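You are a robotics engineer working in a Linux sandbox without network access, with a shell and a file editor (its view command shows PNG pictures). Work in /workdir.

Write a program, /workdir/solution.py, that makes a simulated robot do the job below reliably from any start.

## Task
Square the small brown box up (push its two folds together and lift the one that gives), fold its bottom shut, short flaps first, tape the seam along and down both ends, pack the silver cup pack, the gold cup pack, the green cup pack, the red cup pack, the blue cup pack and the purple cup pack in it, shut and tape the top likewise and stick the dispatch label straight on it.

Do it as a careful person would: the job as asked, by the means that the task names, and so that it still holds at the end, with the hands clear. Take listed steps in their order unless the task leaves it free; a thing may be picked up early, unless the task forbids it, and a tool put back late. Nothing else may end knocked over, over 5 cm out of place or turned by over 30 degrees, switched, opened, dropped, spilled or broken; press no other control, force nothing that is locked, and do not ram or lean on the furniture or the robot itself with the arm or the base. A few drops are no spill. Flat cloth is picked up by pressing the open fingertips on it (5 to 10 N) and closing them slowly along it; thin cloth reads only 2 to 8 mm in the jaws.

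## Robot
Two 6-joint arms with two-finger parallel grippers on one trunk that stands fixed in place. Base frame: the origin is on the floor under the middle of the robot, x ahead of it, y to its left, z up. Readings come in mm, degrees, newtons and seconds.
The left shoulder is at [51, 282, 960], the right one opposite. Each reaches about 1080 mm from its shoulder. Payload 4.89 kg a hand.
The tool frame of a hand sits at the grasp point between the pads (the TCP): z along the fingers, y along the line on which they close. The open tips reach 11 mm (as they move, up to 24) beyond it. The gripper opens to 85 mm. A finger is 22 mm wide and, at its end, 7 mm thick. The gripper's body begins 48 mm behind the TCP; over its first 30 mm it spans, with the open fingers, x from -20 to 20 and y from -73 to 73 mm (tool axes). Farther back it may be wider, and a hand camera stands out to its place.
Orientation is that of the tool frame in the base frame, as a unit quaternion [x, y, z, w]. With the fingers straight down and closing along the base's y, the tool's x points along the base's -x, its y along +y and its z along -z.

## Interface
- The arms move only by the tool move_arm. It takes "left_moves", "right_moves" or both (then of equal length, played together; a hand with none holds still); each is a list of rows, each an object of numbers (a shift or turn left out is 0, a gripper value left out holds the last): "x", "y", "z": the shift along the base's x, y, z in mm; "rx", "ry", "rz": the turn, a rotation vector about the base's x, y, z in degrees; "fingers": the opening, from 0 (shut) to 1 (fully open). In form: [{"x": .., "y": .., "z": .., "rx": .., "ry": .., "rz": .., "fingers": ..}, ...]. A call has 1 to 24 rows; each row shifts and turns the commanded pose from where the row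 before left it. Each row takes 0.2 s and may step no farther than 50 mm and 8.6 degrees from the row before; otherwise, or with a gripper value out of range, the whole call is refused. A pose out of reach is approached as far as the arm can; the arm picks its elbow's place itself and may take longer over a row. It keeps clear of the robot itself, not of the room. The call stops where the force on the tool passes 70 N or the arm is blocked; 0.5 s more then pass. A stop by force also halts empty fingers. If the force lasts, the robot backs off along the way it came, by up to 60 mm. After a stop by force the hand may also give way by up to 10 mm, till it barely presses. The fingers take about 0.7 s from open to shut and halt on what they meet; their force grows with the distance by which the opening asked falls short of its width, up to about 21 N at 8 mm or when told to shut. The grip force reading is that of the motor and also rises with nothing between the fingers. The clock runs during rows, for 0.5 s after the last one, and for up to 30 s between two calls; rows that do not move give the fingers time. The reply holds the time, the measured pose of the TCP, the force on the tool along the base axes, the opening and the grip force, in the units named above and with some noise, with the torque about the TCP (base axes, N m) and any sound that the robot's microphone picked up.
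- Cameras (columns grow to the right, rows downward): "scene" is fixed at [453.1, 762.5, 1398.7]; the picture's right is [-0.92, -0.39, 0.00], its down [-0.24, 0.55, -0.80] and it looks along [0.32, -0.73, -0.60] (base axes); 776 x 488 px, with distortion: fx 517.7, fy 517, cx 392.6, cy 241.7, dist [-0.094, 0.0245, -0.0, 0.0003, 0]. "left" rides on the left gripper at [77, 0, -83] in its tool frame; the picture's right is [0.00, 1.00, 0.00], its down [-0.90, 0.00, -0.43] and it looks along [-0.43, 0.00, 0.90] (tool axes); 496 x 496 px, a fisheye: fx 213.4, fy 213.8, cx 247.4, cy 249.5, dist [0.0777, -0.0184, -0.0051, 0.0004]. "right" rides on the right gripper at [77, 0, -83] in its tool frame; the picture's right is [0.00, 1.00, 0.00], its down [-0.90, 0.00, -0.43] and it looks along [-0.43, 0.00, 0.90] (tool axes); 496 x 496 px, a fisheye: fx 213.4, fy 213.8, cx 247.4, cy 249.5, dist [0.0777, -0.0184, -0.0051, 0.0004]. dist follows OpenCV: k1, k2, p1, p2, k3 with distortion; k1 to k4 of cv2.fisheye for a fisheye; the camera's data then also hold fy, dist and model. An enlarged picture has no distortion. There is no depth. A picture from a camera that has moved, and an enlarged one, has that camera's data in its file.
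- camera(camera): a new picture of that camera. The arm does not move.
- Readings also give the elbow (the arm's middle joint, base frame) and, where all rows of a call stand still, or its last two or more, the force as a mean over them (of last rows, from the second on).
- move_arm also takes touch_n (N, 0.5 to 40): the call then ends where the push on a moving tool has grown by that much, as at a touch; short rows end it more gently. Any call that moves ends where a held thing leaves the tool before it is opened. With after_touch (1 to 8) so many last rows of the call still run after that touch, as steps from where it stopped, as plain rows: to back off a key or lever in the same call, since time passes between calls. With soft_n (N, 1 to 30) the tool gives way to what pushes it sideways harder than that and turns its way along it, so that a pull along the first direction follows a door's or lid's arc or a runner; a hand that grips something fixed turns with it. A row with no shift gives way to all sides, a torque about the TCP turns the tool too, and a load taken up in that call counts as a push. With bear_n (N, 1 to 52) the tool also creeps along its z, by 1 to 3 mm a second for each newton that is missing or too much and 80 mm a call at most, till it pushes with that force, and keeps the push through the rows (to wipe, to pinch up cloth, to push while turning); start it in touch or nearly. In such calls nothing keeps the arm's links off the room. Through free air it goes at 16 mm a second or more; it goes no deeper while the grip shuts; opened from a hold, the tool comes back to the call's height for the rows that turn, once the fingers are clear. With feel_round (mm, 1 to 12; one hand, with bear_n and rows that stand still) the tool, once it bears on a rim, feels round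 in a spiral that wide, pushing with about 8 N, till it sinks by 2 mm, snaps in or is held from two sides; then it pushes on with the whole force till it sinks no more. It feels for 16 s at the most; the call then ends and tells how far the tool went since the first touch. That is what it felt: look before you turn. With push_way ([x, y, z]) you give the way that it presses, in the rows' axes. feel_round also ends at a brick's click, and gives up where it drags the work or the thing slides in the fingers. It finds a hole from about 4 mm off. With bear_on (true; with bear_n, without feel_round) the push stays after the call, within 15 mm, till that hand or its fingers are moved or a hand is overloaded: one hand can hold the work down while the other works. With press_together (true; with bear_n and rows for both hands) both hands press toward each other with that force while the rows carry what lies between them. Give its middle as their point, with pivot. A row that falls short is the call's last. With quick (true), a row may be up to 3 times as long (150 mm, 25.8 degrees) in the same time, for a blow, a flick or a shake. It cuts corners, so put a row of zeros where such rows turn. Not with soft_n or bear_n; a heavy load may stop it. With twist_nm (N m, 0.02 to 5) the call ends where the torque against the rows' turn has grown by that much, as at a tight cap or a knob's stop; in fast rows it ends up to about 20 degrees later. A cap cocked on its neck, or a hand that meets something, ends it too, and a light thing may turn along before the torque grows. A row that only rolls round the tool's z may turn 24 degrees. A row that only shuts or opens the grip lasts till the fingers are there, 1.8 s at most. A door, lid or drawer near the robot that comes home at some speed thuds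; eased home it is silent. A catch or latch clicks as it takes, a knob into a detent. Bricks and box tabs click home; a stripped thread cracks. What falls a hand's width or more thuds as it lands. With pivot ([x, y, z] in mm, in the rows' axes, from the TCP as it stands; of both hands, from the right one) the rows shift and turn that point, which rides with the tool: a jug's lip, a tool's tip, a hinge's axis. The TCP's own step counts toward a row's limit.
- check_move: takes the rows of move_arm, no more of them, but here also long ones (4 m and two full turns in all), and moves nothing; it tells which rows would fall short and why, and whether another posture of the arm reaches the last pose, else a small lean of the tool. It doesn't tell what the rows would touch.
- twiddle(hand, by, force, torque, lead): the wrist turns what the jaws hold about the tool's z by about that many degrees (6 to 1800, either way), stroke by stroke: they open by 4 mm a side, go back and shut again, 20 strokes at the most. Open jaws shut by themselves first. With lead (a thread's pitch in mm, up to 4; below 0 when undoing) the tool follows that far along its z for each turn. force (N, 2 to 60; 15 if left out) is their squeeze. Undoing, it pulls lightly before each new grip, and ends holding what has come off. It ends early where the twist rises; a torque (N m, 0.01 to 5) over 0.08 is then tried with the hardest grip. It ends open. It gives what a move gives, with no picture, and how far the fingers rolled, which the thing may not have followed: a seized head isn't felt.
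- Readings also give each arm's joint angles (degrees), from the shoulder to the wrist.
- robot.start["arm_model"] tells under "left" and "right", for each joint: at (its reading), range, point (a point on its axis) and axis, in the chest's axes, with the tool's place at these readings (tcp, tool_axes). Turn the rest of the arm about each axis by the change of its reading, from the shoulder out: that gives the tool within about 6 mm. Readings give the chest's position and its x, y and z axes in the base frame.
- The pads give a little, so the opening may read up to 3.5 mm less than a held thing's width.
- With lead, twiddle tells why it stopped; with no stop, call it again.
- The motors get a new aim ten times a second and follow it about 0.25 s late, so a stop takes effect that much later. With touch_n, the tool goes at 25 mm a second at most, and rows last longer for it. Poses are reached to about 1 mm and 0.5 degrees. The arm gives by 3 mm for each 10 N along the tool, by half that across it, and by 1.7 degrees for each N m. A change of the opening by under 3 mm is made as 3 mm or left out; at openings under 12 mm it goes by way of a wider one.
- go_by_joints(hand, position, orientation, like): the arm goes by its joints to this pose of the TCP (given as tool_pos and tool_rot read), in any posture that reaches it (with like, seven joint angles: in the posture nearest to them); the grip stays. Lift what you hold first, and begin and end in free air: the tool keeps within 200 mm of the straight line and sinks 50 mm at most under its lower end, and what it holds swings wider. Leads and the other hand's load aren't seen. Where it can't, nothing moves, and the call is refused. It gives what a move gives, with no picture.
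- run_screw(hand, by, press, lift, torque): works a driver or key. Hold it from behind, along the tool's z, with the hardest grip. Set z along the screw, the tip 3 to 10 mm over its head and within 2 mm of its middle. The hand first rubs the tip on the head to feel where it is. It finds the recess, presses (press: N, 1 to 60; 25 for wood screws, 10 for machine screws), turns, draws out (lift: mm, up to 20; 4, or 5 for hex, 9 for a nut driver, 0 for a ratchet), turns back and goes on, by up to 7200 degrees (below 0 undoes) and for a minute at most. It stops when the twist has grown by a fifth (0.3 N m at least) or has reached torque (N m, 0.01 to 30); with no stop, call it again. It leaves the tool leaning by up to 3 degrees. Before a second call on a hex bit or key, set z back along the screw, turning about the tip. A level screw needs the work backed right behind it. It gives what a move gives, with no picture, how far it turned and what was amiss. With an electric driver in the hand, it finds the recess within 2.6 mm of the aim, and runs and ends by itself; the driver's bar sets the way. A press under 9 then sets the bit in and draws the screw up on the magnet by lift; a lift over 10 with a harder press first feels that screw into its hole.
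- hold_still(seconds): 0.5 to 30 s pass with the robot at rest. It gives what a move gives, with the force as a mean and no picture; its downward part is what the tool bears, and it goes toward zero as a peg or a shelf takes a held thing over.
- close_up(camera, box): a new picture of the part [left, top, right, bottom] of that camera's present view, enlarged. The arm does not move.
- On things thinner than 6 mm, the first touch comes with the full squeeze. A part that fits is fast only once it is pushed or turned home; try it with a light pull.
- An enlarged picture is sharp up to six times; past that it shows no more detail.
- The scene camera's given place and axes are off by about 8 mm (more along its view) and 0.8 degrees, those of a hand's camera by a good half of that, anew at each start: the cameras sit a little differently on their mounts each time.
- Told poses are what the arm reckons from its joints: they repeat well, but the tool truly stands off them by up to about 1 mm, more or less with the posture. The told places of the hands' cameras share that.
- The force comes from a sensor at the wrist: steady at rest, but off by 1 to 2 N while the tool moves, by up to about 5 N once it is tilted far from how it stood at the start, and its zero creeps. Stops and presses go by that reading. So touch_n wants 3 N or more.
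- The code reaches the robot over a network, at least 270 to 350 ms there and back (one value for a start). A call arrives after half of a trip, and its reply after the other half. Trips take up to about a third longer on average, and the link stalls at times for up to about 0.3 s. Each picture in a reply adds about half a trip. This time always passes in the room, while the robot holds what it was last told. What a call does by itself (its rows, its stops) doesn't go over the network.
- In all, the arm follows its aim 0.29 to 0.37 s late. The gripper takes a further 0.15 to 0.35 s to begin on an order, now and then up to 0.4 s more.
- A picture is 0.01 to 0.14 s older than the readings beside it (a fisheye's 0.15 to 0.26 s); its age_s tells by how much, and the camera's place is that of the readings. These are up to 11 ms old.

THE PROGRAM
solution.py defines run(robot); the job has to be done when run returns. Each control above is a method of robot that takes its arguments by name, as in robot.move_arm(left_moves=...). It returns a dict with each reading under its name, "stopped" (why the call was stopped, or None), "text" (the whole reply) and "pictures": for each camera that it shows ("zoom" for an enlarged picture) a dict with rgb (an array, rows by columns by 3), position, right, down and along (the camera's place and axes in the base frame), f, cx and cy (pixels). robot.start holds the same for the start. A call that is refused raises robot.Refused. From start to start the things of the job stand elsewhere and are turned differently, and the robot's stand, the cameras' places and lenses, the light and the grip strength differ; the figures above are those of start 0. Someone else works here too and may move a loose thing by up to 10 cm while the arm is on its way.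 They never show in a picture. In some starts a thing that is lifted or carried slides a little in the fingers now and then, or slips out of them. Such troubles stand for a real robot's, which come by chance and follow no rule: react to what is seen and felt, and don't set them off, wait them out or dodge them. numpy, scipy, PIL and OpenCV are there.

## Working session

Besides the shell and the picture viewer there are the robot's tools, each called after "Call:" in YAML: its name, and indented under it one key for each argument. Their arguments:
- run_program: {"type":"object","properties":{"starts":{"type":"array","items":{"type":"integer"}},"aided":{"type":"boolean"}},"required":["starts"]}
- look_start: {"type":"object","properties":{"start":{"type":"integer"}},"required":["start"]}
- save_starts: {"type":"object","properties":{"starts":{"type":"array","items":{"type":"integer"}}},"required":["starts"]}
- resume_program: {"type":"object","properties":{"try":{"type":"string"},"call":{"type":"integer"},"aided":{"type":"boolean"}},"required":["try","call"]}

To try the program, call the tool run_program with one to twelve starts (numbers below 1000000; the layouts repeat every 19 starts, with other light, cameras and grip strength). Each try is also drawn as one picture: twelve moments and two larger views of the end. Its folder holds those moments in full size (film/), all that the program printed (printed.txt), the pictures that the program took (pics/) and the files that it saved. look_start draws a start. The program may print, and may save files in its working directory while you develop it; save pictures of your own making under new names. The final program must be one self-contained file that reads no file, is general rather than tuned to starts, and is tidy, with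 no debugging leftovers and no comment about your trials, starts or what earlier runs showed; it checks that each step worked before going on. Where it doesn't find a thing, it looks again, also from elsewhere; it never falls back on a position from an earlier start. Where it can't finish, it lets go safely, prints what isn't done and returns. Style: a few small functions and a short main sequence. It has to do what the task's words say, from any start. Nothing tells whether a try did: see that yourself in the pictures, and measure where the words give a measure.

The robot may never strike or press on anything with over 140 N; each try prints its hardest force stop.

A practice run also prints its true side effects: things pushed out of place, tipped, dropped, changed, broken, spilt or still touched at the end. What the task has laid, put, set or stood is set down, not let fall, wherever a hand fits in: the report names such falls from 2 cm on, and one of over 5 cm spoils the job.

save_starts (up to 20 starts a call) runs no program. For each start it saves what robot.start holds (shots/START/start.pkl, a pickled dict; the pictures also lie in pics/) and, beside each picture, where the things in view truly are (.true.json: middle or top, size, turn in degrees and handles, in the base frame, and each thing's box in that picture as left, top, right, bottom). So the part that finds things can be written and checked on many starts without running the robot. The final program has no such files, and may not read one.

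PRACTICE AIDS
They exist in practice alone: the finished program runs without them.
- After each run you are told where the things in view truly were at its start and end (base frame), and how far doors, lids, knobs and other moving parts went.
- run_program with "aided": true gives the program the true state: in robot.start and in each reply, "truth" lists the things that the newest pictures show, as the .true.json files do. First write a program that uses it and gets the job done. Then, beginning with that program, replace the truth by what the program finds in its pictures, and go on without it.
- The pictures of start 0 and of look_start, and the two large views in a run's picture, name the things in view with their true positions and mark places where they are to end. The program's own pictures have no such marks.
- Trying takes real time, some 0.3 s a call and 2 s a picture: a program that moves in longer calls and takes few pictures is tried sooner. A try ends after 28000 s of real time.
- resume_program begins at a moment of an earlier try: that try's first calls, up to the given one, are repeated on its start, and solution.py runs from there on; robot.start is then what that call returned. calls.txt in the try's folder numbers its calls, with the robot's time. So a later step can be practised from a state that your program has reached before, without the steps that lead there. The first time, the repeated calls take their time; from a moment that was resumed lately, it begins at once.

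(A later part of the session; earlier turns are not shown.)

```bash
cd /workdir/dev; cat b_eyes.py c_find.py e_main.py
```

```text
# ---------------------------------------------------------------- seeing

CARD_TINT = vec(0.17, -0.38)


class View:
    """A hand camera's picture. Its tint is the logarithm of red and of blue over green."""

    def __init__(self, picture, side, mount, cast):
        self.picture, self.side, self.mount = picture, side, mount
        logs = np.log(cv2.GaussianBlur(np.asarray(picture["rgb"], np.float32), (0, 0), 0.7) + 8)
        self.light = logs.mean(2)
        self.tint = logs[..., ::2] - logs[..., 1:2] - cast.astype(np.float32)
        rows, columns = np.indices(self.light.shape)
        self.clear = (np.hypot(rows - picture["cy"], columns - picture["cx"]) < 240) & (rows < 385)

    def channel(self, colour):
        """Above zero where the picture has that colour."""
        red, blue = self.tint[..., 0], self.tint[..., 1]
        if colour == "white":
            return (self.light - np.maximum(cv2.dilate(self.light, np.ones((31, 31))), 4.7) + 0.3) / 2
        return {"brown": red - blue - 0.38, "red": red + blue / 2 - 0.35}[colour]

    def local(self, points, mount=None):
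        """From the base frame to the camera's, with the error of its mount (shift, turn) taken out."""
        mount = self.mount if mount is None else mount
        told = np.array([self.picture[k] for k in ("right", "down", "along")])
        return ((points - self.picture["position"]) @ told.T - mount[:3]) @ Rotation.from_rotvec(mount[3:], degrees=True).as_matrix()

    def pixels(self, local):
        p, off = self.picture, np.hypot(local[..., 0], local[..., 1]) + 1e-9
        angle = np.arctan2(off, local[..., 2])
        scale = angle * np.polyval([*p["dist"][::-1], 1], angle ** 2) / off
        return local[..., :2] * scale[..., None] * vec(p["f"], p["fy"]) + vec(p["cx"], p["cy"])

    def sample(self, image, pixels):
        """The image at these pixels; NaN where the camera does not see."""
        image = np.where(self.clear.reshape(*self.clear.shape, *[1] * (image.ndim - 2)), image, np.nan)
        return cv2.remap(image.astype(np.float32), pixels.astype(np.float32), None, cv2.INTER_LINEAR, borderValue=[np.nan] * 4)

    def outline(self, corners):
        """Points round the outline of a convex solid, as blends of its corners, with the outward ways in the picture."""
        flat = corners @ axes(corners.mean(0), X)
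        ring = cv2.convexHull((flat[:, :2] / flat[:, 2:]).astype(np.float32), returnPoints=False)[:, 0]
        ends, blends, onward = np.eye(len(corners)), [], []
        for a, b in zip(ring, np.roll(ring, -1)):
            count = max(1, int(np.linalg.norm(self.pixels(corners[a]) - self.pixels(corners[b])) / 4))
            blends += [ends[a] + (ends[b] - ends[a]) * (i + 0.5) / count for i in range(count)]
            onward += [unit(corners[b] - corners[a])] * count
        points = np.array(blends) @ corners
        along = unit(self.pixels(points + onward) - self.pixels(points))
        return np.array(blends), np.column_stack([along[:, 1], -along[:, 0]])

    def border(self, corners, colour, reach):
        """Where the colour ends within reach (pixels) of the outline, and how much of the outline is in view."""
        blends, outward = self.outline(corners)
        start, offsets = self.pixels(blends @ corners), np.arange(-reach - 3, reach + 3.1, 0.5)
        lines = self.sample(self.channel(colour), start[:, None] + offsets[:, None] * outward[:, None])
        inside = np.clip(0.5 + 8 * lines, 0, 1)
        fall = np.nan_to_num((lines[:, 4:-8] - lines[:, 8:-4]) * inside[:, :-12] * (1 - inside[:, 12:]))
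        fall = np.maximum(fall, 0) * (1 - 0.5 * (offsets[6:-6] / reach) ** 2)
        peak = np.maximum(fall - 0.7 * fall.max(1, keepdims=True), 1e-9)
        peak *= abs(offsets[6:-6] - offsets[6:-6][fall.argmax(1), None]) < 2
        offset, found = peak @ offsets[6:-6] / peak.sum(1), fall.max(1) > 0.04
        seen = np.isfinite(lines[:, len(offsets) // 2]).sum()
        return blends[found], (start + offset[:, None] * outward)[found], outward[found], seen


def fit(views, model, start, spread, colour, reaches=(30, 20, 12, 6, 3, 3)):
    """Varies the values till the solids of model(view, values) fill the colour's patch in all views.

    Gives the values and the share of the outline that lies on the patch's border."""
    start, spread, values = vec(*start), vec(*spread), vec(*start)
    for reach in reaches:
        borders = [[v.border(solid, colour, reach) for solid in model(v, values)] for v in views]

        def misses(trial):
            return np.concatenate([((v.pixels(blends @ solid) - pixels) * outward).sum(1)
                                   for v, found in zip(views, borders)
                                   for solid, (blends, pixels, outward, _) in zip(model(v, trial), found)])

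        def costs(trial):
            miss = misses(trial) / (reach / 4)
            return np.r_[np.sign(miss) * np.sqrt(np.log1p(miss ** 2)) / 2, (trial - start) / spread]

        values = least_squares(costs, values, x_scale=spread, max_nfev=15).x
    seen = sum(border[3] for found in borders for border in found)
    return values, (abs(misses(values)) < 2).sum() / max(seen, 30)


def level_grid(middle, half, step):
    """Points on the level plane through the middle: x grows with the column, y with the row."""
    xs, ys = np.meshgrid(*[np.arange(-h, h + 1, step) for h in half])
    return middle + np.dstack([xs, ys, 0 * xs])


def placed(solid, x, y, z, yaw):
    return solid @ turn(UP, yaw).T + vec(x, y, z)


def search(view, solids, colour, middle, half, yaws, step=4):
    """The (x, y, yaw) near the middle at which the solids, seen from above, best match a patch of the colour."""
    size = int(np.abs(np.vstack(solids)[:, :2]).max() * 1.25 / step) + 6
    grid = level_grid(middle + np.vstack(solids)[:, 2].max() * UP, np.add(half, size * step), step)
    patch = view.sample(view.channel(colour), view.pixels(view.local(grid)))
    patch, best = np.nan_to_num(np.clip(8 * patch, -1, 1)), []
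    for yaw in yaws:
        shape = np.zeros((2 * size + 1, 2 * size + 1), np.float32)
        for solid in solids:
            cv2.fillConvexPoly(shape, cv2.convexHull(np.int32(placed(solid, 0, 0, 0, yaw)[:, :2] / step + size + 0.5)), 1)
        band = cv2.dilate(shape, np.ones((9, 9))) - shape
        match = cv2.matchTemplate(patch, shape / shape.sum() - band / band.sum(), cv2.TM_CCORR)
        row, column = np.unravel_index(match.argmax(), match.shape)
        best.append((match.max(), *grid[row + size, column + size, :2], yaw))
    return max(best)[1:]


def locate(views, solids, colour, guess, half, swing):
    """The place of a thing that lies within half (x, y) and swing (yaw) of the guess, or None."""
    z = guess.origin[2]
    rough = search(views[0], solids, colour, guess.origin, half, guess.yaw + np.arange(-swing, swing + 1, 5))
    (x, y, yaw), share = fit(views, lambda v, q: [v.local(placed(s, q[0], q[1], z, q[2])) for s in solids],
                             rough, (50, 50, 20), colour, (12, 6, 3, 3))
    log("   locate", colour, vec(x, y, yaw), round(share, 2))  # dev
    return Place(x, y, z, yaw) if share > 0.6 else None


def block(us, ns, zs):
    return np.array([(u, n, z) for u in us for n in ns for z in zs], float)


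def rounded_block(low, high, radius):
    insets = [(0, 1, 1), (1, 0, 1), (1, 1, 0), (0.3, 0.3, 1), (0.3, 1, 0.3), (1, 0.3, 0.3)]
    return np.vstack([block(*zip(low + radius * vec(*inset), high - radius * vec(*inset))) for inset in insets])


FLAT_BOX = np.vstack([block([-218], [-141.5, 141.5], [0, 14]), block([218], [-141.5, 141.5], [0, 4])])
HANDLE = rounded_block(vec(-59, -10.7, -18), vec(72.5, 10.7, 15), 5)
HUB = np.array([vec(130.3, 26.8, 23) + 36.7 * heading(a) for a in range(0, 360, 15)])
LABEL = block([-59.5, 59.5], [-46.5, 46.5], [-2])


def lying_shape(wall_angle):
    bottom = block([-HALF_LONG - 2, HALF_LONG + 2], [-141, 141], [0])
    return np.vstack([bottom, bottom + vec(-180 * cos(wall_angle), 0, 180 * sin(wall_angle) + 2 * CARD)])


def standing_shape(height):
    return block([-HALF_LONG - 2, HALF_LONG + 2], [-HALF_WIDE - CARD, HALF_WIDE + CARD], [0, height])


def locate_box(views, shape, guess, size):
    """The place of the box with this shape near the guess, and the size that fits it, or (None, None)."""
    for shift in (0, 0), (70, 0), (-70, 0), (0, 70), (0, -70):
        start = (*(guess.origin[:2] + shift), guess.yaw, size)
        (x, y, yaw, seen), share = fit(views, lambda v, q: [v.local(placed(shape(q[3]), q[0], q[1], TABLE, q[2]))],
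                                       start, (50, 50, 20, 30), "brown")
        log("   box", shape.__name__, vec(x, y, yaw, seen), round(share, 2))  # dev
        if share > 0.5:
            return Place(x, y, guess.origin[2], yaw), seen
    return None, None


CUP_TINTS = {"silver": (-0.09, -0.12), "gold": (0.07, -0.44), "green": (-0.33, -0.37),
             "red": (0.36, -0.16), "blue": (-0.21, 0.15), "purple": (0.10, 0.19)}
RIM_HIGH, RIM_RADIUS = 63, 25


def round_tops(view, grid):
    """For each point of a 1 mm grid, how much of a cup pack's rim shows round it, and the tint within."""
    top = view.sample(np.dstack([3 * view.tint, view.light]), view.pixels(view.local(grid)))
    slopes = [np.nan_to_num(cv2.Sobel(cv2.GaussianBlur(top, (0, 0), 1), -1, *way) / 8) for way in ((1, 0), (0, 1))]
    rim = np.zeros(grid.shape[:2], np.float32)
    for c, s, _ in map(heading, range(0, 360, 10)):
        across, along = (np.linalg.norm(a * slopes[0] + b * slopes[1], axis=2) for a, b in ((c, s), (-s, c)))
        inward = np.array([[1, 0, -RIM_RADIUS * c], [0, 1, -RIM_RADIUS * s]])
        rim += cv2.warpAffine(np.tanh((across - along) / 0.05), inward, grid.shape[1::-1]) / 36
    within = cv2.circle(np.zeros((45, 45), np.float32), (22, 22), 22, 1, -1)
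    return rim, cv2.filter2D(np.nan_to_num(top[..., :2] / 3), -1, within / within.sum())


def locate_cups(views, colours, middle, half):
    """The feet of those upright cup packs that stand on the middle's level, within half (x, y) of it."""
    grid = level_grid(middle + RIM_HIGH * UP, np.add(half, 30), 1)
    tops, feet = [round_tops(view, grid) for view in views], {}
    for colour in colours:
        likely = np.max([rim - 3 * np.linalg.norm(tint - CUP_TINTS[colour], axis=2) for rim, tint in tops], 0)
        log("   cup", colour, grid[np.unravel_index(likely.argmax(), likely.shape)], round(likely.max(), 2))  # dev
        if likely.max() > 0.45:
            feet[colour] = grid[np.unravel_index(likely.argmax(), likely.shape)] - RIM_HIGH * UP
    return feet


# ---------------------------------------------------------------- finding the things

FLAT_AREA, GUN_AREA, LABEL_AREA = Place(750, 200, TABLE, 90), Place(720, 590, TABLE + 29, -10), Place(1000, -120, TABLE + 75, 0)
CUP_AREA = vec(790, -150, TABLE)
GUN_LOOKS = [facing(vec(*at), vec(790, 570, TABLE), camera)
             for *at, camera in ((690, 560, 1040, 180), (650, 660, 1080, 200), (720, 460, 1080, 150))]
LABEL_LOOKS = [facing(vec(*at), LABEL_AREA.origin, camera)
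               for *at, camera in ((830, -140, 1000, 180), (780, -220, 1040, 220), (780, -60, 1040, 160))]
CUP_LOOKS = [facing(vec(*at), vec(x, -150, TABLE), camera)
             for *at, x, camera in ((700, -160, 1030, 760, 200), (820, -170, 1020, 900, 180), (740, -200, 1030, 790, 270))]
FLAT_LOOKS = {side: [facing(vec(*at), FLAT_AREA.origin, camera) for *at, camera in looks] for side, looks in (
    ("left", ((740, 300, 1030, 90), (680, 260, 1030, 180), (760, 220, 1030, 270))),
    ("right", ((660, -20, 1020, 120), (620, 20, 1020, 210), (640, 80, 1020, 300))))}


def look_from(arms, side, poses):
    for pose in poses:
        arms.move(**{side: [pose]})
        yield arms.views(side)[0]


def calibrate(arms):
    """Sees the flat box from all round with each hand, and so learns how the cameras sit and how they tint."""
    for _ in range(3):
        arms.home(*HANDS)
        views = list(look_from(arms, "right", FLAT_LOOKS["right"]))
        arms.home("right")
        views += look_from(arms, "left", FLAT_LOOKS["left"])
        arms.home("left")
        rough = search(views[4], [FLAT_BOX], "brown", FLAT_AREA.origin, (170, 220), range(50, 131, 5))
        found, share = fit(views, lambda v, q: [v.local(placed(FLAT_BOX, q[0], q[1], TABLE, q[2]),
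                                                        q[3:9] if v.side == "left" else q[9:])],
                           (*rough, *[0] * 12), (100, 100, 30) + (4, 4, 4, 0.4, 0.4, 0.4) * 2, "brown")
        log("   calibrated", found, round(share, 2))  # dev
        if share > 0.75:
            break
    require(share > 0.75, "the flat box is not to be seen")
    card = level_grid(vec(*found[:2], TABLE + 8), (110, 110), 10)
    for side, mount, own in (("left", found[3:9], views[3:]), ("right", found[9:], views[:3])):
        arms.mount[side] = mount
        arms.cast[side] = np.nanmedian([v.sample(v.tint, v.pixels(v.local(card))) for v in own], (0, 1, 2)) - CARD_TINT


def find_thing(arms, side, looks, name, *how):
    for view in look_from(arms, side, looks):
        place = locate([view], *how)
        if place:
            return place
    raise Trouble(f"the {name} is not to be seen")


def find_flat_box(arms):
    return find_thing(arms, "left", [FLAT_LOOKS["left"][1], HOME["left"]], "flat box",
                      [FLAT_BOX], "brown", FLAT_AREA, (170, 220), 40)


def find_gun(arms):
    return find_thing(arms, "left", GUN_LOOKS, "tape gun", [HANDLE, HUB], "red", GUN_AREA, (200, 220), 60)


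def find_label(arms):
    return find_thing(arms, "right", LABEL_LOOKS, "label", [LABEL], "white", LABEL_AREA, (130, 170), 50)


def find_cups(arms, colours):
    cups = {}
    for height in (0, 50):
        views = list(look_from(arms, "right", [raised(pose, height) for pose in CUP_LOOKS]))
        cups = {**locate_cups(views, colours, CUP_AREA, (260, 220)), **cups}
        if len(cups) == len(colours):
            break
    return cups


def find_box(arms, shape, guess, size, sides=HANDS):
    """Looks from the hands' waiting places and, failing that, from farther off."""
    for back in (0, 70):
        arms.home(*sides, back=back)
        box, seen = locate_box(arms.views(*sides), shape, guess, size)
        truth(arms, "box")  # dev
        if box:
            break
    return box, seen


def find_standing_box(arms, guess, top, trouble, sides=HANDS):
    """The box, which has to reach up to top above its flaps' hinges."""
    height = guess.origin[2] - TABLE + top
    box, seen = find_box(arms, standing_shape, guess, height, sides)
    require(box and abs(seen - height) < 12, trouble)
    return box


class Bench:
    """Where the things are."""

    def __init__(self, arms):
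        calibrate(arms)
        self.gun, self.label, self.cups = find_gun(arms), find_label(arms), find_cups(arms, CUP_TINTS)
        self.box = self.wall_angle = None
        arms.home("right")

    def things(self, but=None):
        """Discs that cover the tape gun, the label's feeder and the cup packs."""
        gun = [(u, 0, 18) for u in (-45, -15, 15, 45)] + [(80, 10, 30), (129, 25, 58), (190, -15, 30), (235, -32, 18)]
        feeder = [(u, n, 38) for u in (-3, 57) for n in (-30, 30)]
        cups = [(*foot[:2], CUP_WIDE / 2) for colour, foot in self.cups.items() if colour != but]
        return np.vstack([self.gun.discs(gun), self.label.discs(feeder), *cups])

    def room_for_box(self, x, y, z, yaw, margin):
        """That place, or as far to the left of it as the cup packs make it necessary."""
        places = [Place(x, y + shift, z, yaw) for shift in range(0, 61, 5)]
        return max(places, key=lambda place: min(margin, place.gap(HALF_LONG + CARD, HALF_WIDE + CARD, self.things())))


# ---------------------------------------------------------------- the job

STEPS = (("square the box up", square_up), ("stand it bottom up", stand_up), ("fold the bottom shut", fold_bottom),
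         ("tape the bottom", tape_seam), ("turn the box over", turn_over), ("pack the cup packs", pack),
         ("fold the top shut", fold_top), ("tape the top", tape_seam), ("stick the label on", label_box))


def let_go(arms):
    """Opens the hands and takes them away from the work."""
    with suppress(Trouble, arms.robot.Refused):
        arms.aim = {h: arms.pose(h) for h in HANDS}
        arms.grip(0.7, *HANDS)
        arms.home(*HANDS)


def run(robot):
    arms, todo = Arms(robot), list(STEPS)
    arms.robot = Tap(robot)  # dev
    try:
        bench = resumed(arms, todo) or Bench(arms)  # dev: bench = Bench(arms)
        while todo:
            begin(arms, bench, todo)  # dev
            todo[0][1](arms, bench)
            todo.pop(0)
    except (Trouble, robot.Refused) as trouble:
        log("TROUBLE", trouble); truth(arms, "box", "scene")  # dev
        let_go(arms)
        print(f"Stopped, because {trouble}. Not done: {', '.join(name for name, _ in todo)}.")
```

```bash
cd /workdir/dev; cat d_steps.py
```

```text
# ---------------------------------------------------------------- squaring the box

UPSIDE_DOWN, UPRIGHT = TABLE + FLAP + WALL + 1, TABLE + WALL + 2


def slide_route(flat, things):
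    """The way for the flat box to where both hands reach its folds, clear of the other things."""
    def room(place):
        return min(25, place.gap(222, 143, things))

    def crowding(route):
        return sum((25 - room(a.toward(b, s))) ** 2 for a, b in zip(route, route[1:]) for s in np.linspace(0, 1, 8))

    goal = max((Place(715, y, TABLE, 90) for y in range(130, 291, 5)),
               key=lambda g: min(room(g), Place(*g.at(10), 90).gap(260, 35, things)) - abs(g.origin[1] - 200) / 50)
    return min(([flat, Place(*flat.at(aside), flat.yaw), goal] for aside in (0, 15, 30, -15)), key=crowding)


def on_flat_box(flat, height):
    poses = {}
    for side, u, camera in (("left", 120, 0), ("right", -120, 180)):
        point = flat.at(u, 0, height)
        poses[side] = tip_on(point, UP, reaching(side, point, flat.yaw + camera), 0.5)
    return poses


def slide_flat_box(arms, bench):
    """Presses on the flat box with both hands and slides it till it lies well for squaring."""
    for _ in range(5):
        flat = find_flat_box(arms)
        truth(arms, "box")  # dev
        route = slide_route(flat, bench.things())
        if flat.near(route[-1], 10, 3):
            return flat
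        arms.both(on_flat_box(flat, 170), on_flat_box(flat, 70))
        still = locate(arms.views(*HANDS), [FLAT_BOX], "brown", flat, (30, 30), 5)
        if still and still.near(flat, 8, 2):
            log("   route", *[vec(*p.origin[:2], p.yaw) for p in route], round(route[-1].gap(222, 143, bench.things())))  # dev
            arms.both(on_flat_box(flat, 20))
            arms.both(on_flat_box(flat, 0), step=6)
            note(arms, "pressed")  # dev
            arms.both(*[on_flat_box(place, 0) for place in route[1:]], step=8, swing=2)
            arms.both(on_flat_box(route[-1], 60), step=20)
        arms.home(*HANDS)
    raise Trouble("the flat box does not slide")


def squaring_poses(flat, angle):
    """The left hand backs the left fold, the right one lifts the right fold till the short walls stand at the angle."""
    squeeze = np.interp(angle, [8, 32], [1, 0])
    drift = -110 * np.interp(angle, [30, 120], [0, 1])
    lean = np.interp(angle, [45, 118], [0, 44])
    height = 2 + 22 * sin(lean)
    overhang = max(0, height - CARD) * np.tan(np.radians(max(0, angle - 90)))
    left = flat.at(220 - 9 * squeeze + CARD * sin(angle) + overhang + drift, 0, height)
    right = flat.at(-218 + 8 * squeeze + 180 * (1 - cos(angle)) - CARD * sin(angle) + 8 * min(0, cos(angle)) + drift,
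                    0, max(2, 180 * sin(angle) - 4.3))
    return {"left": tip_at(left, flat.hand(0, 0, lean), 0.5, -11),
            "right": tip_at(right, flat.hand(180, 180, np.interp(angle, [70, 118], [0, 15])), 0.5, -11)}


def lift_fold(arms, flat):
    """Pushes the folds together and lifts the right one, well past square, so that the box stays open."""
    def beside(distance, height=2):
        return {h: tip_at(flat.at(s * distance, 0, height), flat.hand(90 - 90 * s), 0.5) for h, s in zip(HANDS, (1, -1))}

    arms.both(beside(237, 170), beside(237, 30))
    arms.both(beside(237), step=12)
    arms.both(beside(221.5), step=2)
    arms.rest()
    note(arms, "squeezed")  # dev
    arms.both(*[squaring_poses(flat, a) for a in (4, 6, 8, 12, 16, 20, 24, 28, 32)], step=4, swing=4)
    arms.both(*[squaring_poses(flat, a) for a in (*range(36, 91, 6), 97, 104, 111, 118)], step=8, swing=4)
    arms.rest(4)
    note(arms, "over")  # dev
    arms.move(step=12, right=[tip_at(flat.at(-325.5 + 180 * (1 - cos(a)) - CARD * sin(a), 0, 180 * sin(a) - 4.3),
                                     flat.hand(180), 0.5, -11) for a in range(105, 44, -10)])
    arms.move(left=[shifted(arms.aim["left"], 55 * flat.u + 95 * UP)],
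              right=[shifted(arms.aim["right"], -15 * flat.u + 70 * UP)])
    return Place(*flat.at(-17.5), flat.yaw)


def square_up(arms, bench):
    for _ in range(3):
        bench.box, bench.wall_angle = find_box(arms, lying_shape, lift_fold(arms, slide_flat_box(arms, bench)), 55)
        if bench.box and bench.wall_angle > 30:
            return
    raise Trouble("the box does not open")


def flap_grips(rim, R, wall_angle=90, out=0, opening=0.0):
    """Both hands on the short bottom flaps of a box that lies along y, and is then turned by R about its rim's middle."""
    across = vec(0, -cos(wall_angle), sin(wall_angle))
    grips = {}
    for side, sign, dip in (("left", 1, 28), ("right", -1, 12)):
        tool = axes(X * cos(dip) - across * sin(dip), -across)
        point = vec(-78, sign * (HALF_LONG + CARD / 2), 0) + 15 * across - out * tool[:, 2]
        grips[side] = rim + R @ point, R @ tool, opening
    return grips


def tip_up(arms, lying, wall_angle, goal):
    """Takes the lying box by its short bottom flaps, works its corners square and stands it bottom up at the goal."""
    def on_table(angle, lift=0, **how):
        rim = vec(-47, -HALF_WIDE * cos(angle), CARD + HALF_WIDE * sin(angle) + lift)
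        return flap_grips(lying.origin + R0 @ rim, R0, angle, **how)

    def tipped(pitch, angle=90, lift=10):
        rim = start + (goal.origin - start) * pitch / 90
        rim[2] = TABLE + 93.6 * cos(pitch) + 188 * sin(pitch) + lift
        yaw = np.interp(pitch, [0, 30, 90], [lying.yaw, 90, goal.yaw])
        return flap_grips(rim, turn(UP, yaw - 90) @ turn(Y, pitch), angle)

    R0 = turn(UP, lying.yaw - 90)
    start = lying.origin - 47 * R0[:, 0]
    before = on_table(wall_angle, out=70, opening=0.6)
    arms.both({h: (vec(*before[h][0][:2], 980), hand(180), 0.6) for h in HANDS}, before)
    arms.both(on_table(wall_angle, opening=0.6), step=15)
    arms.grip(0, *HANDS)
    note(arms, "flaps gripped")  # dev
    arms.both(*[on_table(a, 2) for a in np.linspace(wall_angle, 90, 4)[1:]], step=10)
    arms.both(*[tipped(p) for p in (0, 10, 20, 30)], step=20, swing=5)
    arms.both(*[tipped(30, a) for a in (105, 120, 135, 142)], step=10)
    arms.rest(3)
    note(arms, "worked")  # dev
    arms.both(*[tipped(30, a) for a in (135, 120, 105, 90)], step=10)
    arms.both(*[tipped(p) for p in range(40, 91, 10)], step=20, swing=5)
    arms.both(tipped(90, lift=0.5), step=3)
    note(arms, "stood")  # dev
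    arms.grip(0.5, *HANDS)
    arms.both({h: (arms.aim[h][0] + 55 * UP, goal.hand(90), 0.5) for h in HANDS})


def set_by_flaps(arms, box, goal, way):
    """Takes the open box by two upright flaps (the left hand's at the azimuth way), sets it at the goal and finds it."""
    def grips(share, lift, opening):
        at = box.toward(goal, share)
        out = heading(at.yaw + way) * ((HALF_LONG if way == 0 else HALF_WIDE) + CARD / 2)
        return {h: (at.at(z=75 + lift) + s * out, at.hand(way + 90), opening) for h, s in zip(HANDS, (1, -1))}

    arms.both(grips(0, 55, 0.6))
    arms.both(grips(0, 0, 0.6), step=15)
    arms.grip(0, *HANDS)
    note(arms, "regripped")  # dev
    arms.both(*[grips(s, 4, 0) for s in np.linspace(0, 1, 7)], step=12, swing=5)
    arms.both(grips(1, 0, 0), step=3)
    arms.grip(0.5, *HANDS)
    arms.both(grips(1, 50, 0.5))
    return find_standing_box(arms, goal, FLAP, "the box does not stand open where it was set")


def stand_up(arms, bench):
    goal = bench.room_for_box(705, 160, UPSIDE_DOWN, 70, 30)
    tip_up(arms, bench.box, bench.wall_angle, goal)
    box = find_standing_box(arms, goal, FLAP, "the box does not stand")
    bench.box = set_by_flaps(arms, box, bench.room_for_box(705, 150, UPSIDE_DOWN, 36, 18), 0)


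# ---------------------------------------------------------------- folding the flaps

def on_flap(box, way, angle, R, opening, along=0, off=-2, lever=None):
    """Fingertips on the flap of the wall at azimuth way, folded by the angle. The lever shortens as it folds."""
    out = heading(box.yaw + way)
    normal = out * cos(angle) + UP * sin(angle)
    hinge = box.at(0, along, -4) + out * HALF_LONG if way in (0, 180) else box.at(along) + out * HALF_WIDE
    lever = lever or np.interp(angle, [0, 60, 90, 160], [78, 56, 52, 45])
    return tip_on(hinge + lever * (UP * cos(angle) - out * sin(angle)) + normal * (CARD + off), normal, R, opening)


def short_flaps(box, angle, off=-2):
    return {"left": on_flap(box, 0, angle, box.hand(0, 180, np.interp(angle, [0, 60], [10, 3])), 0.4, off=off),
            "right": on_flap(box, 180, angle, box.hand(180, 180, np.interp(angle, [100, 150], [20, 5])), 0.4, off=off)}


def long_flaps(box, angle, off=-2):
    return {"left": on_flap(box, 90, angle, box.hand(90, 90, 30), 0.4, -25, off),
            "right": on_flap(box, -90, angle, box.hand(-90, -145, 18), 0.3, -20, off)}


def crease_short_flaps(arms, box, seconds, sides=HANDS):
    """Folds them on, far into the box, so that they spring back to level."""
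    arms.both(*[short_flaps(box, a) for a in (120, 135, 150, 160)], step=8, sides=sides)
    arms.rest(seconds)
    note(arms, "creased")  # dev
    arms.both(*[short_flaps(box, a) for a in (145, 130, 110, 90, 70)], step=15, sides=sides)
    arms.rise(95, *sides)


def fold_long_flaps(arms, box, *sides):
    """Tells whether they went down; a short flap that has sprung up stops them."""
    outside = long_flaps(box, 0, 20)
    arms.both({h: raised(outside[h], 50) for h in sides}, outside, sides=sides)
    if arms.both(*[long_flaps(box, a) for a in (0, 15, 30)], step=5, touch=15, sides=sides):
        arms.both(outside, step=10, sides=sides)
        arms.rise(60, *sides)
        return False
    arms.both(*[long_flaps(box, a) for a in (45, 60, 75, 90)], long_flaps(box, 90, -10), step=7, sides=sides)
    arms.rest(2)
    note(arms, "long flaps down")  # dev
    return True


def hold_seam(arms, box):
    """Changes to one finger of the right hand on each long flap, and finds the box shut."""
    def over(height):
        return tip_at(box.at(30, 0, CARD + height), box.hand(-135, -135, 35), 1.0, 11)

    arms.both({h: raised(pose, 90) for h, pose in long_flaps(box, 90).items()}, step=15)
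    arms.home("left")
    arms.move(right=[over(100), over(62)])
    arms.move(right=[over(6)], step=8)
    arms.move(right=[over(-10)], step=3)
    note(arms, "seam held")  # dev
    return find_standing_box(arms, box, CARD, "the flaps do not lie shut", ["left"])


def fold_bottom(arms, bench):
    for seconds in (5, 12):
        box = bench.box
        outside = short_flaps(box, 0, 15)
        arms.both({h: raised(outside[h], 55) for h in HANDS}, outside)
        arms.both(*[short_flaps(box, a) for a in range(0, 106, 15)], step=8)
        crease_short_flaps(arms, box, seconds)
        if fold_long_flaps(arms, box, *HANDS):
            bench.box = hold_seam(arms, box)
            return
        bench.box = find_standing_box(arms, box, FLAP, "the box has given way")
    raise Trouble("the short flaps do not stay down")


def fold_top(arms, bench):
    """The goods keep the near short flap from being creased, so the right hand holds it till a long flap covers it."""
    def flaps(angle, off=-2):
        R = box.hand(180, 180, np.interp(angle, [0, 100], [20, 50]))
        near = on_flap(box, 180, angle, R, 0.0, np.interp(angle, [0, 90], [0, -40]), off,
                       np.interp(angle, [0, 60, 100], [78, 52, 34]))
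        return {**short_flaps(box, angle, off), "right": near}

    box = set_by_flaps(arms, bench.box, Place(705, 150, UPRIGHT, 36), 90)
    outside = flaps(0, 15)
    arms.both({h: raised(outside[h], 55) for h in HANDS}, outside)
    arms.both(*[flaps(a) for a in range(0, 106, 15)], step=8)
    arms.move(right=[flaps(105, -8)["right"]], step=3)
    crease_short_flaps(arms, box, 5, ["left"])
    require(fold_long_flaps(arms, box, "left"), "a short flap is in the way of the long ones")
    arms.move(right=[withdrawn(arms.aim["right"], 40), withdrawn(arms.aim["right"], 130)], step=20)
    require(fold_long_flaps(arms, box, "right"), "a short flap is in the way of the long ones")
    bench.box = hold_seam(arms, box)


# ---------------------------------------------------------------- taping

ROLLER = vec(237, -34, 0)
GRASP = (vec(50, 0, 3), axes(vec(cos(60), 0, -sin(60)), -X))


def gun_hand(origin, G, held=GRASP, opening=0.0):
    """The hand's pose for the gun with its handle's middle at origin and with axes G."""
    return origin + G @ held[0], G @ held[1], opening


def roller_at(box, held, u, z, slope, n=0):
    """The hand's pose for the gun upright over the seam, its handle rising by slope from the way it goes."""
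    G = axes(box.n, -(box.u * cos(slope) + UP * sin(slope)))
    return gun_hand(box.at(u, n, z) - G @ ROLLER, G, held)


def gun_lifted(gun, held, pitch):
    G = gun.R @ turn(Y, pitch) @ turn(X, -0.6 * pitch)
    return gun_hand(gun.at(z=15 + 270 * sin(pitch)), G, held)


def grasp_gun(arms):
    """Finds the gun, sees from close by that it still lies there, and grips its handle."""
    for _ in range(4):
        gun = find_gun(arms)
        grasp = gun_hand(gun.origin, gun.R, opening=1.0)
        arms.move(left=[raised(grasp, 110), raised(grasp, 70)])
        close = locate(arms.views("left"), [HANDLE, HUB], "red", gun, (30, 30), 10)
        truth(arms, "gun")  # dev
        if close and close.near(gun, 10, 4):
            grasp = gun_hand(close.origin, close.R, opening=1.0)
            arms.move(left=[raised(grasp, 25), grasp], step=12)
            arms.grip(0, "left")
            if abs(arms.width("left") - 22) < 4:
                return close
            arms.grip(1, "left")
        arms.rise(120, "left")
    raise Trouble("the tape gun is not to be gripped")


def feel(arms, free, guess, force, give):
    """From a free pose toward the guess and on till the left hand pushes with the force; tells how much farther that was."""
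    way = unit(guess[0] - free[0])
    arms.move(left=[free], step=6, swing=4)
    arms.rest()
    zero, farther = arms.force("left"), -3.0
    for _ in range(8):
        arms.move(left=[shifted(guess, farther * way)], step=4)
        arms.rest()
        push = (zero - arms.force("left")) @ way
        log("   feel", round(farther, 1), round(push, 1))  # dev
        if abs(push - force) < 1:
            return farther
        farther += np.clip(give * (force - push), -4, 4)
    raise Trouble("the box is not where it was seen")


def roll_tape(arms, box, held, leg):
    """Rolls the tape up the near end from leg below its edge, along the seam and down the far end, and cuts it."""
    def at(*stop):
        return roller_at(box, held, *stop)

    def roll(*stops, step=6):
        arms.move(left=[at(*s) for s in stops], step=step, swing=4 if step < 20 else 5)
        note(arms, "roll %s" % (np.round(stops[-1], 1),), ["left"])  # dev

    roll((-20, 40, 90, 230), (-100, 40, 100, 90), (-170, 30, 110), (-170, -leg, 110), step=25)
    snap(arms, "gun", "left")  # dev
    arms.heard = []
    near = feel(arms, at(-158, -leg, 110), at(-137, -leg, 110), 7.5, 1.4)
    roll((near - 137, -4, 110), (near - 143, 10, 110), (near - 140, 18, 110), step=4)
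    require("rip" in arms.heard, "the tape does not stick")
    top = 9 - feel(arms, at(-122, 21, 108), at(-122, 9, 108), 7.5, 0.7)
    roll((-100, top, 105))
    beside = tip_at(box.at(-10, -58, CARD), box.hand(-125, -125, 35), 0.0, 11)
    arms.move(right=[raised(arms.aim["right"], 35), raised(beside, 25)], step=12)
    arms.move(right=[raised(beside, -9)], step=4)
    roll((0, top, 80), (120, top, 42), step=12)
    roll((131, top, 38), (142, top, 36), (150, 2, 35), step=4)
    far = 135 - feel(arms, at(151, -14, 35), at(135, -14, 35), 7.5, 1.3)
    roll((far, -leg - 3, 35))
    snap(arms, "gun", "left")  # dev
    arms.heard = []
    for harder in (0, 2, 4):
        roll((far - harder, -leg - 3, 35), (far + 1 - harder, -leg - 3, 50), step=3)
        if arms.heard[-1:] == ["snap"]:
            break
    require(arms.heard[-1:] == ["snap"], "the tape is not cut")
    roll((175, -leg, 50), (185, 40, 70), step=12)
    roll((150, 45, 85, 100), (20, 0, 85, 260), step=25)


def tape_seam(arms, bench):
    """The right hand holds the flaps down meanwhile."""
    gun = bench.gun = grasp_gun(arms)
    held = GRASP
    snap(arms, "gun", "left")  # dev
    arms.move(left=[raised(arms.aim["left"], 15)], step=4)
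    arms.move(left=[gun_lifted(gun, held, p) for p in (15, 30, 45)], step=25, swing=5)
    roll_tape(arms, bench.box, held, 52 if bench.box.origin[2] == UPSIDE_DOWN else 57)
    arms.move(left=[gun_lifted(gun, held, p) for p in (45, 30, 15, 0)], step=25, swing=5)
    snap(arms, "gun", "left")  # dev
    arms.move(left=[gun_hand(gun.at(z=-1), gun.R, held)], step=3)
    arms.grip(1, "left")
    arms.move(left=[withdrawn(arms.aim["left"], 110)])
    bench.box = find_standing_box(arms, bench.box, CARD, "the tape does not hold the flaps")


# ---------------------------------------------------------------- turning the box over

def quarter_turn(arms, box, goal, heights, offset):
    """Clamps the long walls between the hands and rolls the box away by a quarter turn.

    heights tell how far it reaches below the middle of its walls, before and after; the hands are offset from there."""
    def clamp(share, gap=-5, lift=0):
        roll, at = 90 * share, box.toward(goal, share)
        middle = vec(*at.origin[:2], TABLE + heights[0] * cos(roll) + heights[1] * sin(roll) + lift)
        R = at.R @ turn(Y, roll)
        poses = {}
        for side, out in zip(HANDS, (at.n, -at.n)):
            tool = axes(R @ vec(cos(28), 0, -sin(28)) * cos(28) - out * sin(28), out)
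            poses[side] = tip_on(middle + R @ offset + out * (HALF_WIDE + CARD + gap), out, tool, 0.5)
        return poses

    start = clamp(0, 25)
    arms.both({h: (vec(*start[h][0][:2], 1000), clamp(0.5)[h][1], 0.5) for h in HANDS}, start)
    arms.both(clamp(0), step=5)
    note(arms, "clamped")  # dev
    arms.both(clamp(0, lift=10), step=5)
    arms.both(*[clamp(s, lift=10) for s in np.linspace(0, 1, 10)[1:]], step=20, swing=5)
    note(arms, "rolled")  # dev
    arms.both(clamp(1, lift=-1), step=3)
    arms.both(clamp(1, 25, -1), step=8)


def turn_over(arms, bench):
    """From standing on its top flaps to standing on its taped bottom."""
    goal = bench.room_for_box(710, 130, UPRIGHT, 0, 32)
    on_end = Place(*bench.box.toward(goal, 0.5).origin, 0)
    quarter_turn(arms, bench.box, on_end, (WALL / 2 + FLAP + 1, HALF_LONG + CARD), vec(-10, 0, 20))
    truth(arms, "box", "scene")  # dev
    quarter_turn(arms, on_end, goal, (HALF_LONG + CARD, WALL / 2 + CARD), vec(-35, 0, 5))
    arms.both({h: (arms.aim[h][0] + 170 * UP, goal.hand(way, way, 28), 0.5) for h, way in zip(HANDS, (90, -90))})
    bench.box = find_standing_box(arms, goal, FLAP, "the box does not stand on its bottom")


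# ---------------------------------------------------------------- packing

# Places (u, n, azimuth of the camera) that leave the far third of the box free for its short flap.
SLOTS = ((-24, 0, 360), (11, 51, 270), (11, -51, 90), (-91, 0, 360), (-56, 51, 270), (-56, -51, 90))
CUP_GRIP = CUP_HIGH - 14
OVER_FLAPS = UPRIGHT + FLAP + CUP_HIGH
BESIDE_BOX = (vec(710, -70, OVER_FLAPS), hand(215, 215, 10), 0.9)


def cup_grasp(foot, camera, lean, opening=0.9):
    return foot + CUP_GRIP * UP, hand(camera, camera, lean), opening


def free_way(bench, colour):
    """The hand's azimuth and lean that leave its fingers room among the other things, and its body room beside the box."""
    def room(way):
        foot = bench.cups[colour]
        at = Place(*foot, way[0])
        body = at.discs([(10, 52, 25), (10, -52, 25), (25, 0, 40), (100, 0, 25)])
        return min(15, at.gap(14, 55, bench.things(but=colour)), bench.box.gap(HALF_LONG + 8, HALF_WIDE + 8, body),
                   15 - 3 * overreach("right", raised(cup_grasp(foot, *way), 50))) - abs(way[0] - 205) / 50 - way[1] / 5

    return max(((camera, lean) for camera in range(95, 326, 10) for lean in (10, 20)), key=room)


def grasp_cup(arms, bench, colour, way):
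    """Goes down to the pack in stages, seeing that it is still there, and grips it. Tells whether it was."""
    for height in (110, 50):
        arms.move(right=[within_reach("right", raised(cup_grasp(bench.cups[colour], *way), height))])
        expected = bench.cups.pop(colour)
        bench.cups.update(locate_cups(arms.views("right"), [colour], expected, (110, 110)))
        truth(arms, colour)  # dev
        if colour not in bench.cups or np.linalg.norm(bench.cups[colour] - expected) > 10:
            arms.move(right=[within_reach("right", raised(arms.aim["right"], 160 - height))])
            return False
    arms.move(right=[cup_grasp((bench.cups.pop(colour) + expected) / 2, *way)], step=12)
    arms.grip((CUP_WIDE - 4) / 85, "right")
    note(arms, "cup, way %s" % (way,), ["right"])  # dev
    return True


def over_flaps(pose):
    return raised(pose, OVER_FLAPS - pose[0][2])


def stow_cup(arms, colour, place):
    """Carries the pack into the box, sets it down and tells whether it stands there."""
    grasp = arms.aim["right"]
    way = [raised(grasp, 85), over_flaps(grasp), BESIDE_BOX, over_flaps(place)]
    arms.lost_hold = False
    arms.move(right=[raised(grasp, 30)], step=12)
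    arms.move(right=[opened(within_reach("right", pose), grasp[2]) for pose in way], step=35)
    if not arms.lost_hold:
        arms.move(right=[opened(raised(place, height), grasp[2]) for height in (85, 20)], step=20)
        arms.move(right=[opened(raised(place, -3), grasp[2])], step=3, touch=4)
        note(arms, "set", ["right"])  # dev
        arms.grip(place[2], "right")
        arms.move(right=[raised(place, 85), within_reach("right", over_flaps(place))], step=25)
    stands = locate_cups(arms.views("right"), [colour], place[0] - CUP_GRIP * UP, (10, 10))
    truth(arms, colour)  # dev
    return bool(stands)


def pack_cup(arms, bench, colour, slots):
    """Packs it into the first of the slots that the hand reaches, and gives that slot."""
    def place(u, n, camera):
        return cup_grasp(bench.box.at(u, n, TABLE + 6 - UPRIGHT), bench.box.yaw + camera, way[1], (CUP_WIDE + 7) / 85)

    for _ in range(5):
        if colour not in bench.cups:
            bench.cups.update(find_cups(arms, [colour]))
            require(colour in bench.cups, f"the {colour} cup pack is not to be seen")
            arms.move(right=[BESIDE_BOX])
        way = free_way(bench, colour)
        slot = min(slots, key=lambda s: overreach("right", over_flaps(place(*s))) > 15)
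        packed = grasp_cup(arms, bench, colour, way) and stow_cup(arms, colour, place(*slot))
        arms.move(right=[BESIDE_BOX])
        if packed:
            return slot
    raise Trouble(f"the {colour} cup pack is not in the box")


def pack(arms, bench):
    arms.move(left=[GUN_LOOKS[0]], right=[BESIDE_BOX])
    slots = list(SLOTS)
    for colour in CUP_TINTS:
        slots.remove(pack_cup(arms, bench, colour, slots))
    bench.box = find_standing_box(arms, bench.box, FLAP, "the packed box does not stand open")


# ---------------------------------------------------------------- labelling

def pinch(place, skew, u, z, pitch, opening=0.0):
    """The fingers one above the other, their tips at (u, z), pointing along u but for the skew, and down by the pitch."""
    R = turn(place.n, pitch) @ axes(heading(place.yaw + skew), heading(place.yaw + skew - 90))
    return tip_at(place.at(u - 8 * sin(skew), 0, z), R, opening)


def take_label(arms):
    """By the end that stands out from the feeder, aslant where the arm does not reach it straight. Gives the skew."""
    label = find_label(arms)
    truth(arms, "label")  # dev
    skew = next((s for s in (0, 10, 20) if np.linalg.norm(to_shoulder("right", pinch(label, s, -40, 4, 28))) < 805), 30)
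    at = partial(pinch, label, skew)
    arms.move(right=[at(-120, 130, 35, 0.35), at(-80, 20, 28, 0.35)])
    arms.move(right=[at(-40, 2, 28, 0.35)], step=8)
    arms.grip(0, "right")
    note(arms, "label pinched %d" % skew, ["right"])  # dev
    arms.move(right=[at(-40, 12, 28), at(-45, 30, 28)], step=4)
    arms.move(right=[at(-100, 90, 28), at(-150, 160, 25)], step=15)
    return skew


def lay_label(arms, spot, at):
    """Lowers the drooping label till its far end sticks, lets go of the near end and presses it on from end to end."""
    def dab(u, z):
        return tip_at(spot.at(u, 0, z), spot.hand(0), 0.6)

    def press(*us):
        for u in us:
            arms.move(left=[dab(u, 13), dab(u, -8)], step=6)
            note(arms, "dab", ["left"])  # dev
            arms.move(left=[dab(u, 13)], step=12)

    arms.move(right=[at(-25, 70, 20)], step=8)
    arms.move(right=[at(-27, 55, 20), at(-35, 39, 26), at(-39, 25, 32), at(-40, 18, 36)], step=3)
    arms.move(left=[shifted(dab(40, 115), 90 * spot.n), dab(40, 65), dab(40, 25)])
    press(40, 14)
    arms.move(right=[at(-36, 24, 36)], step=3)
    arms.grip(0.18, "right")
    arms.move(right=[at(-50, 27, 36, 0.18), at(-75, 33, 36, 0.18)], step=4)
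    arms.move(right=[at(-150, 65, 30, 0.18)], step=20)
    press(-8, -28, -48)


def label_box(arms, bench):
    spot = Place(*bench.box.at(0, 40), bench.box.yaw)
    overlook = facing(spot.at(20, 130, 190), spot.origin, spot.yaw + 110)
    at = partial(pinch, spot, take_label(arms))
    arms.move(right=[at(-25, 105, 20)], left=[overlook], step=25, swing=5)
    snap(arms, "label", "left", keys=["label"])  # dev
    lay_label(arms, spot, at)
    arms.home("right")
    arms.rise(100, "left")
    arms.move(left=[overlook])
    stuck = locate(arms.views("left"), [LABEL], "white", Place(*spot.at(z=5), spot.yaw), (40, 40), 20)
    truth(arms, "label")  # dev
    arms.home("left")
    require(stuck and stuck.near(spot, 25, 6), "the label is not straight on the box")
```

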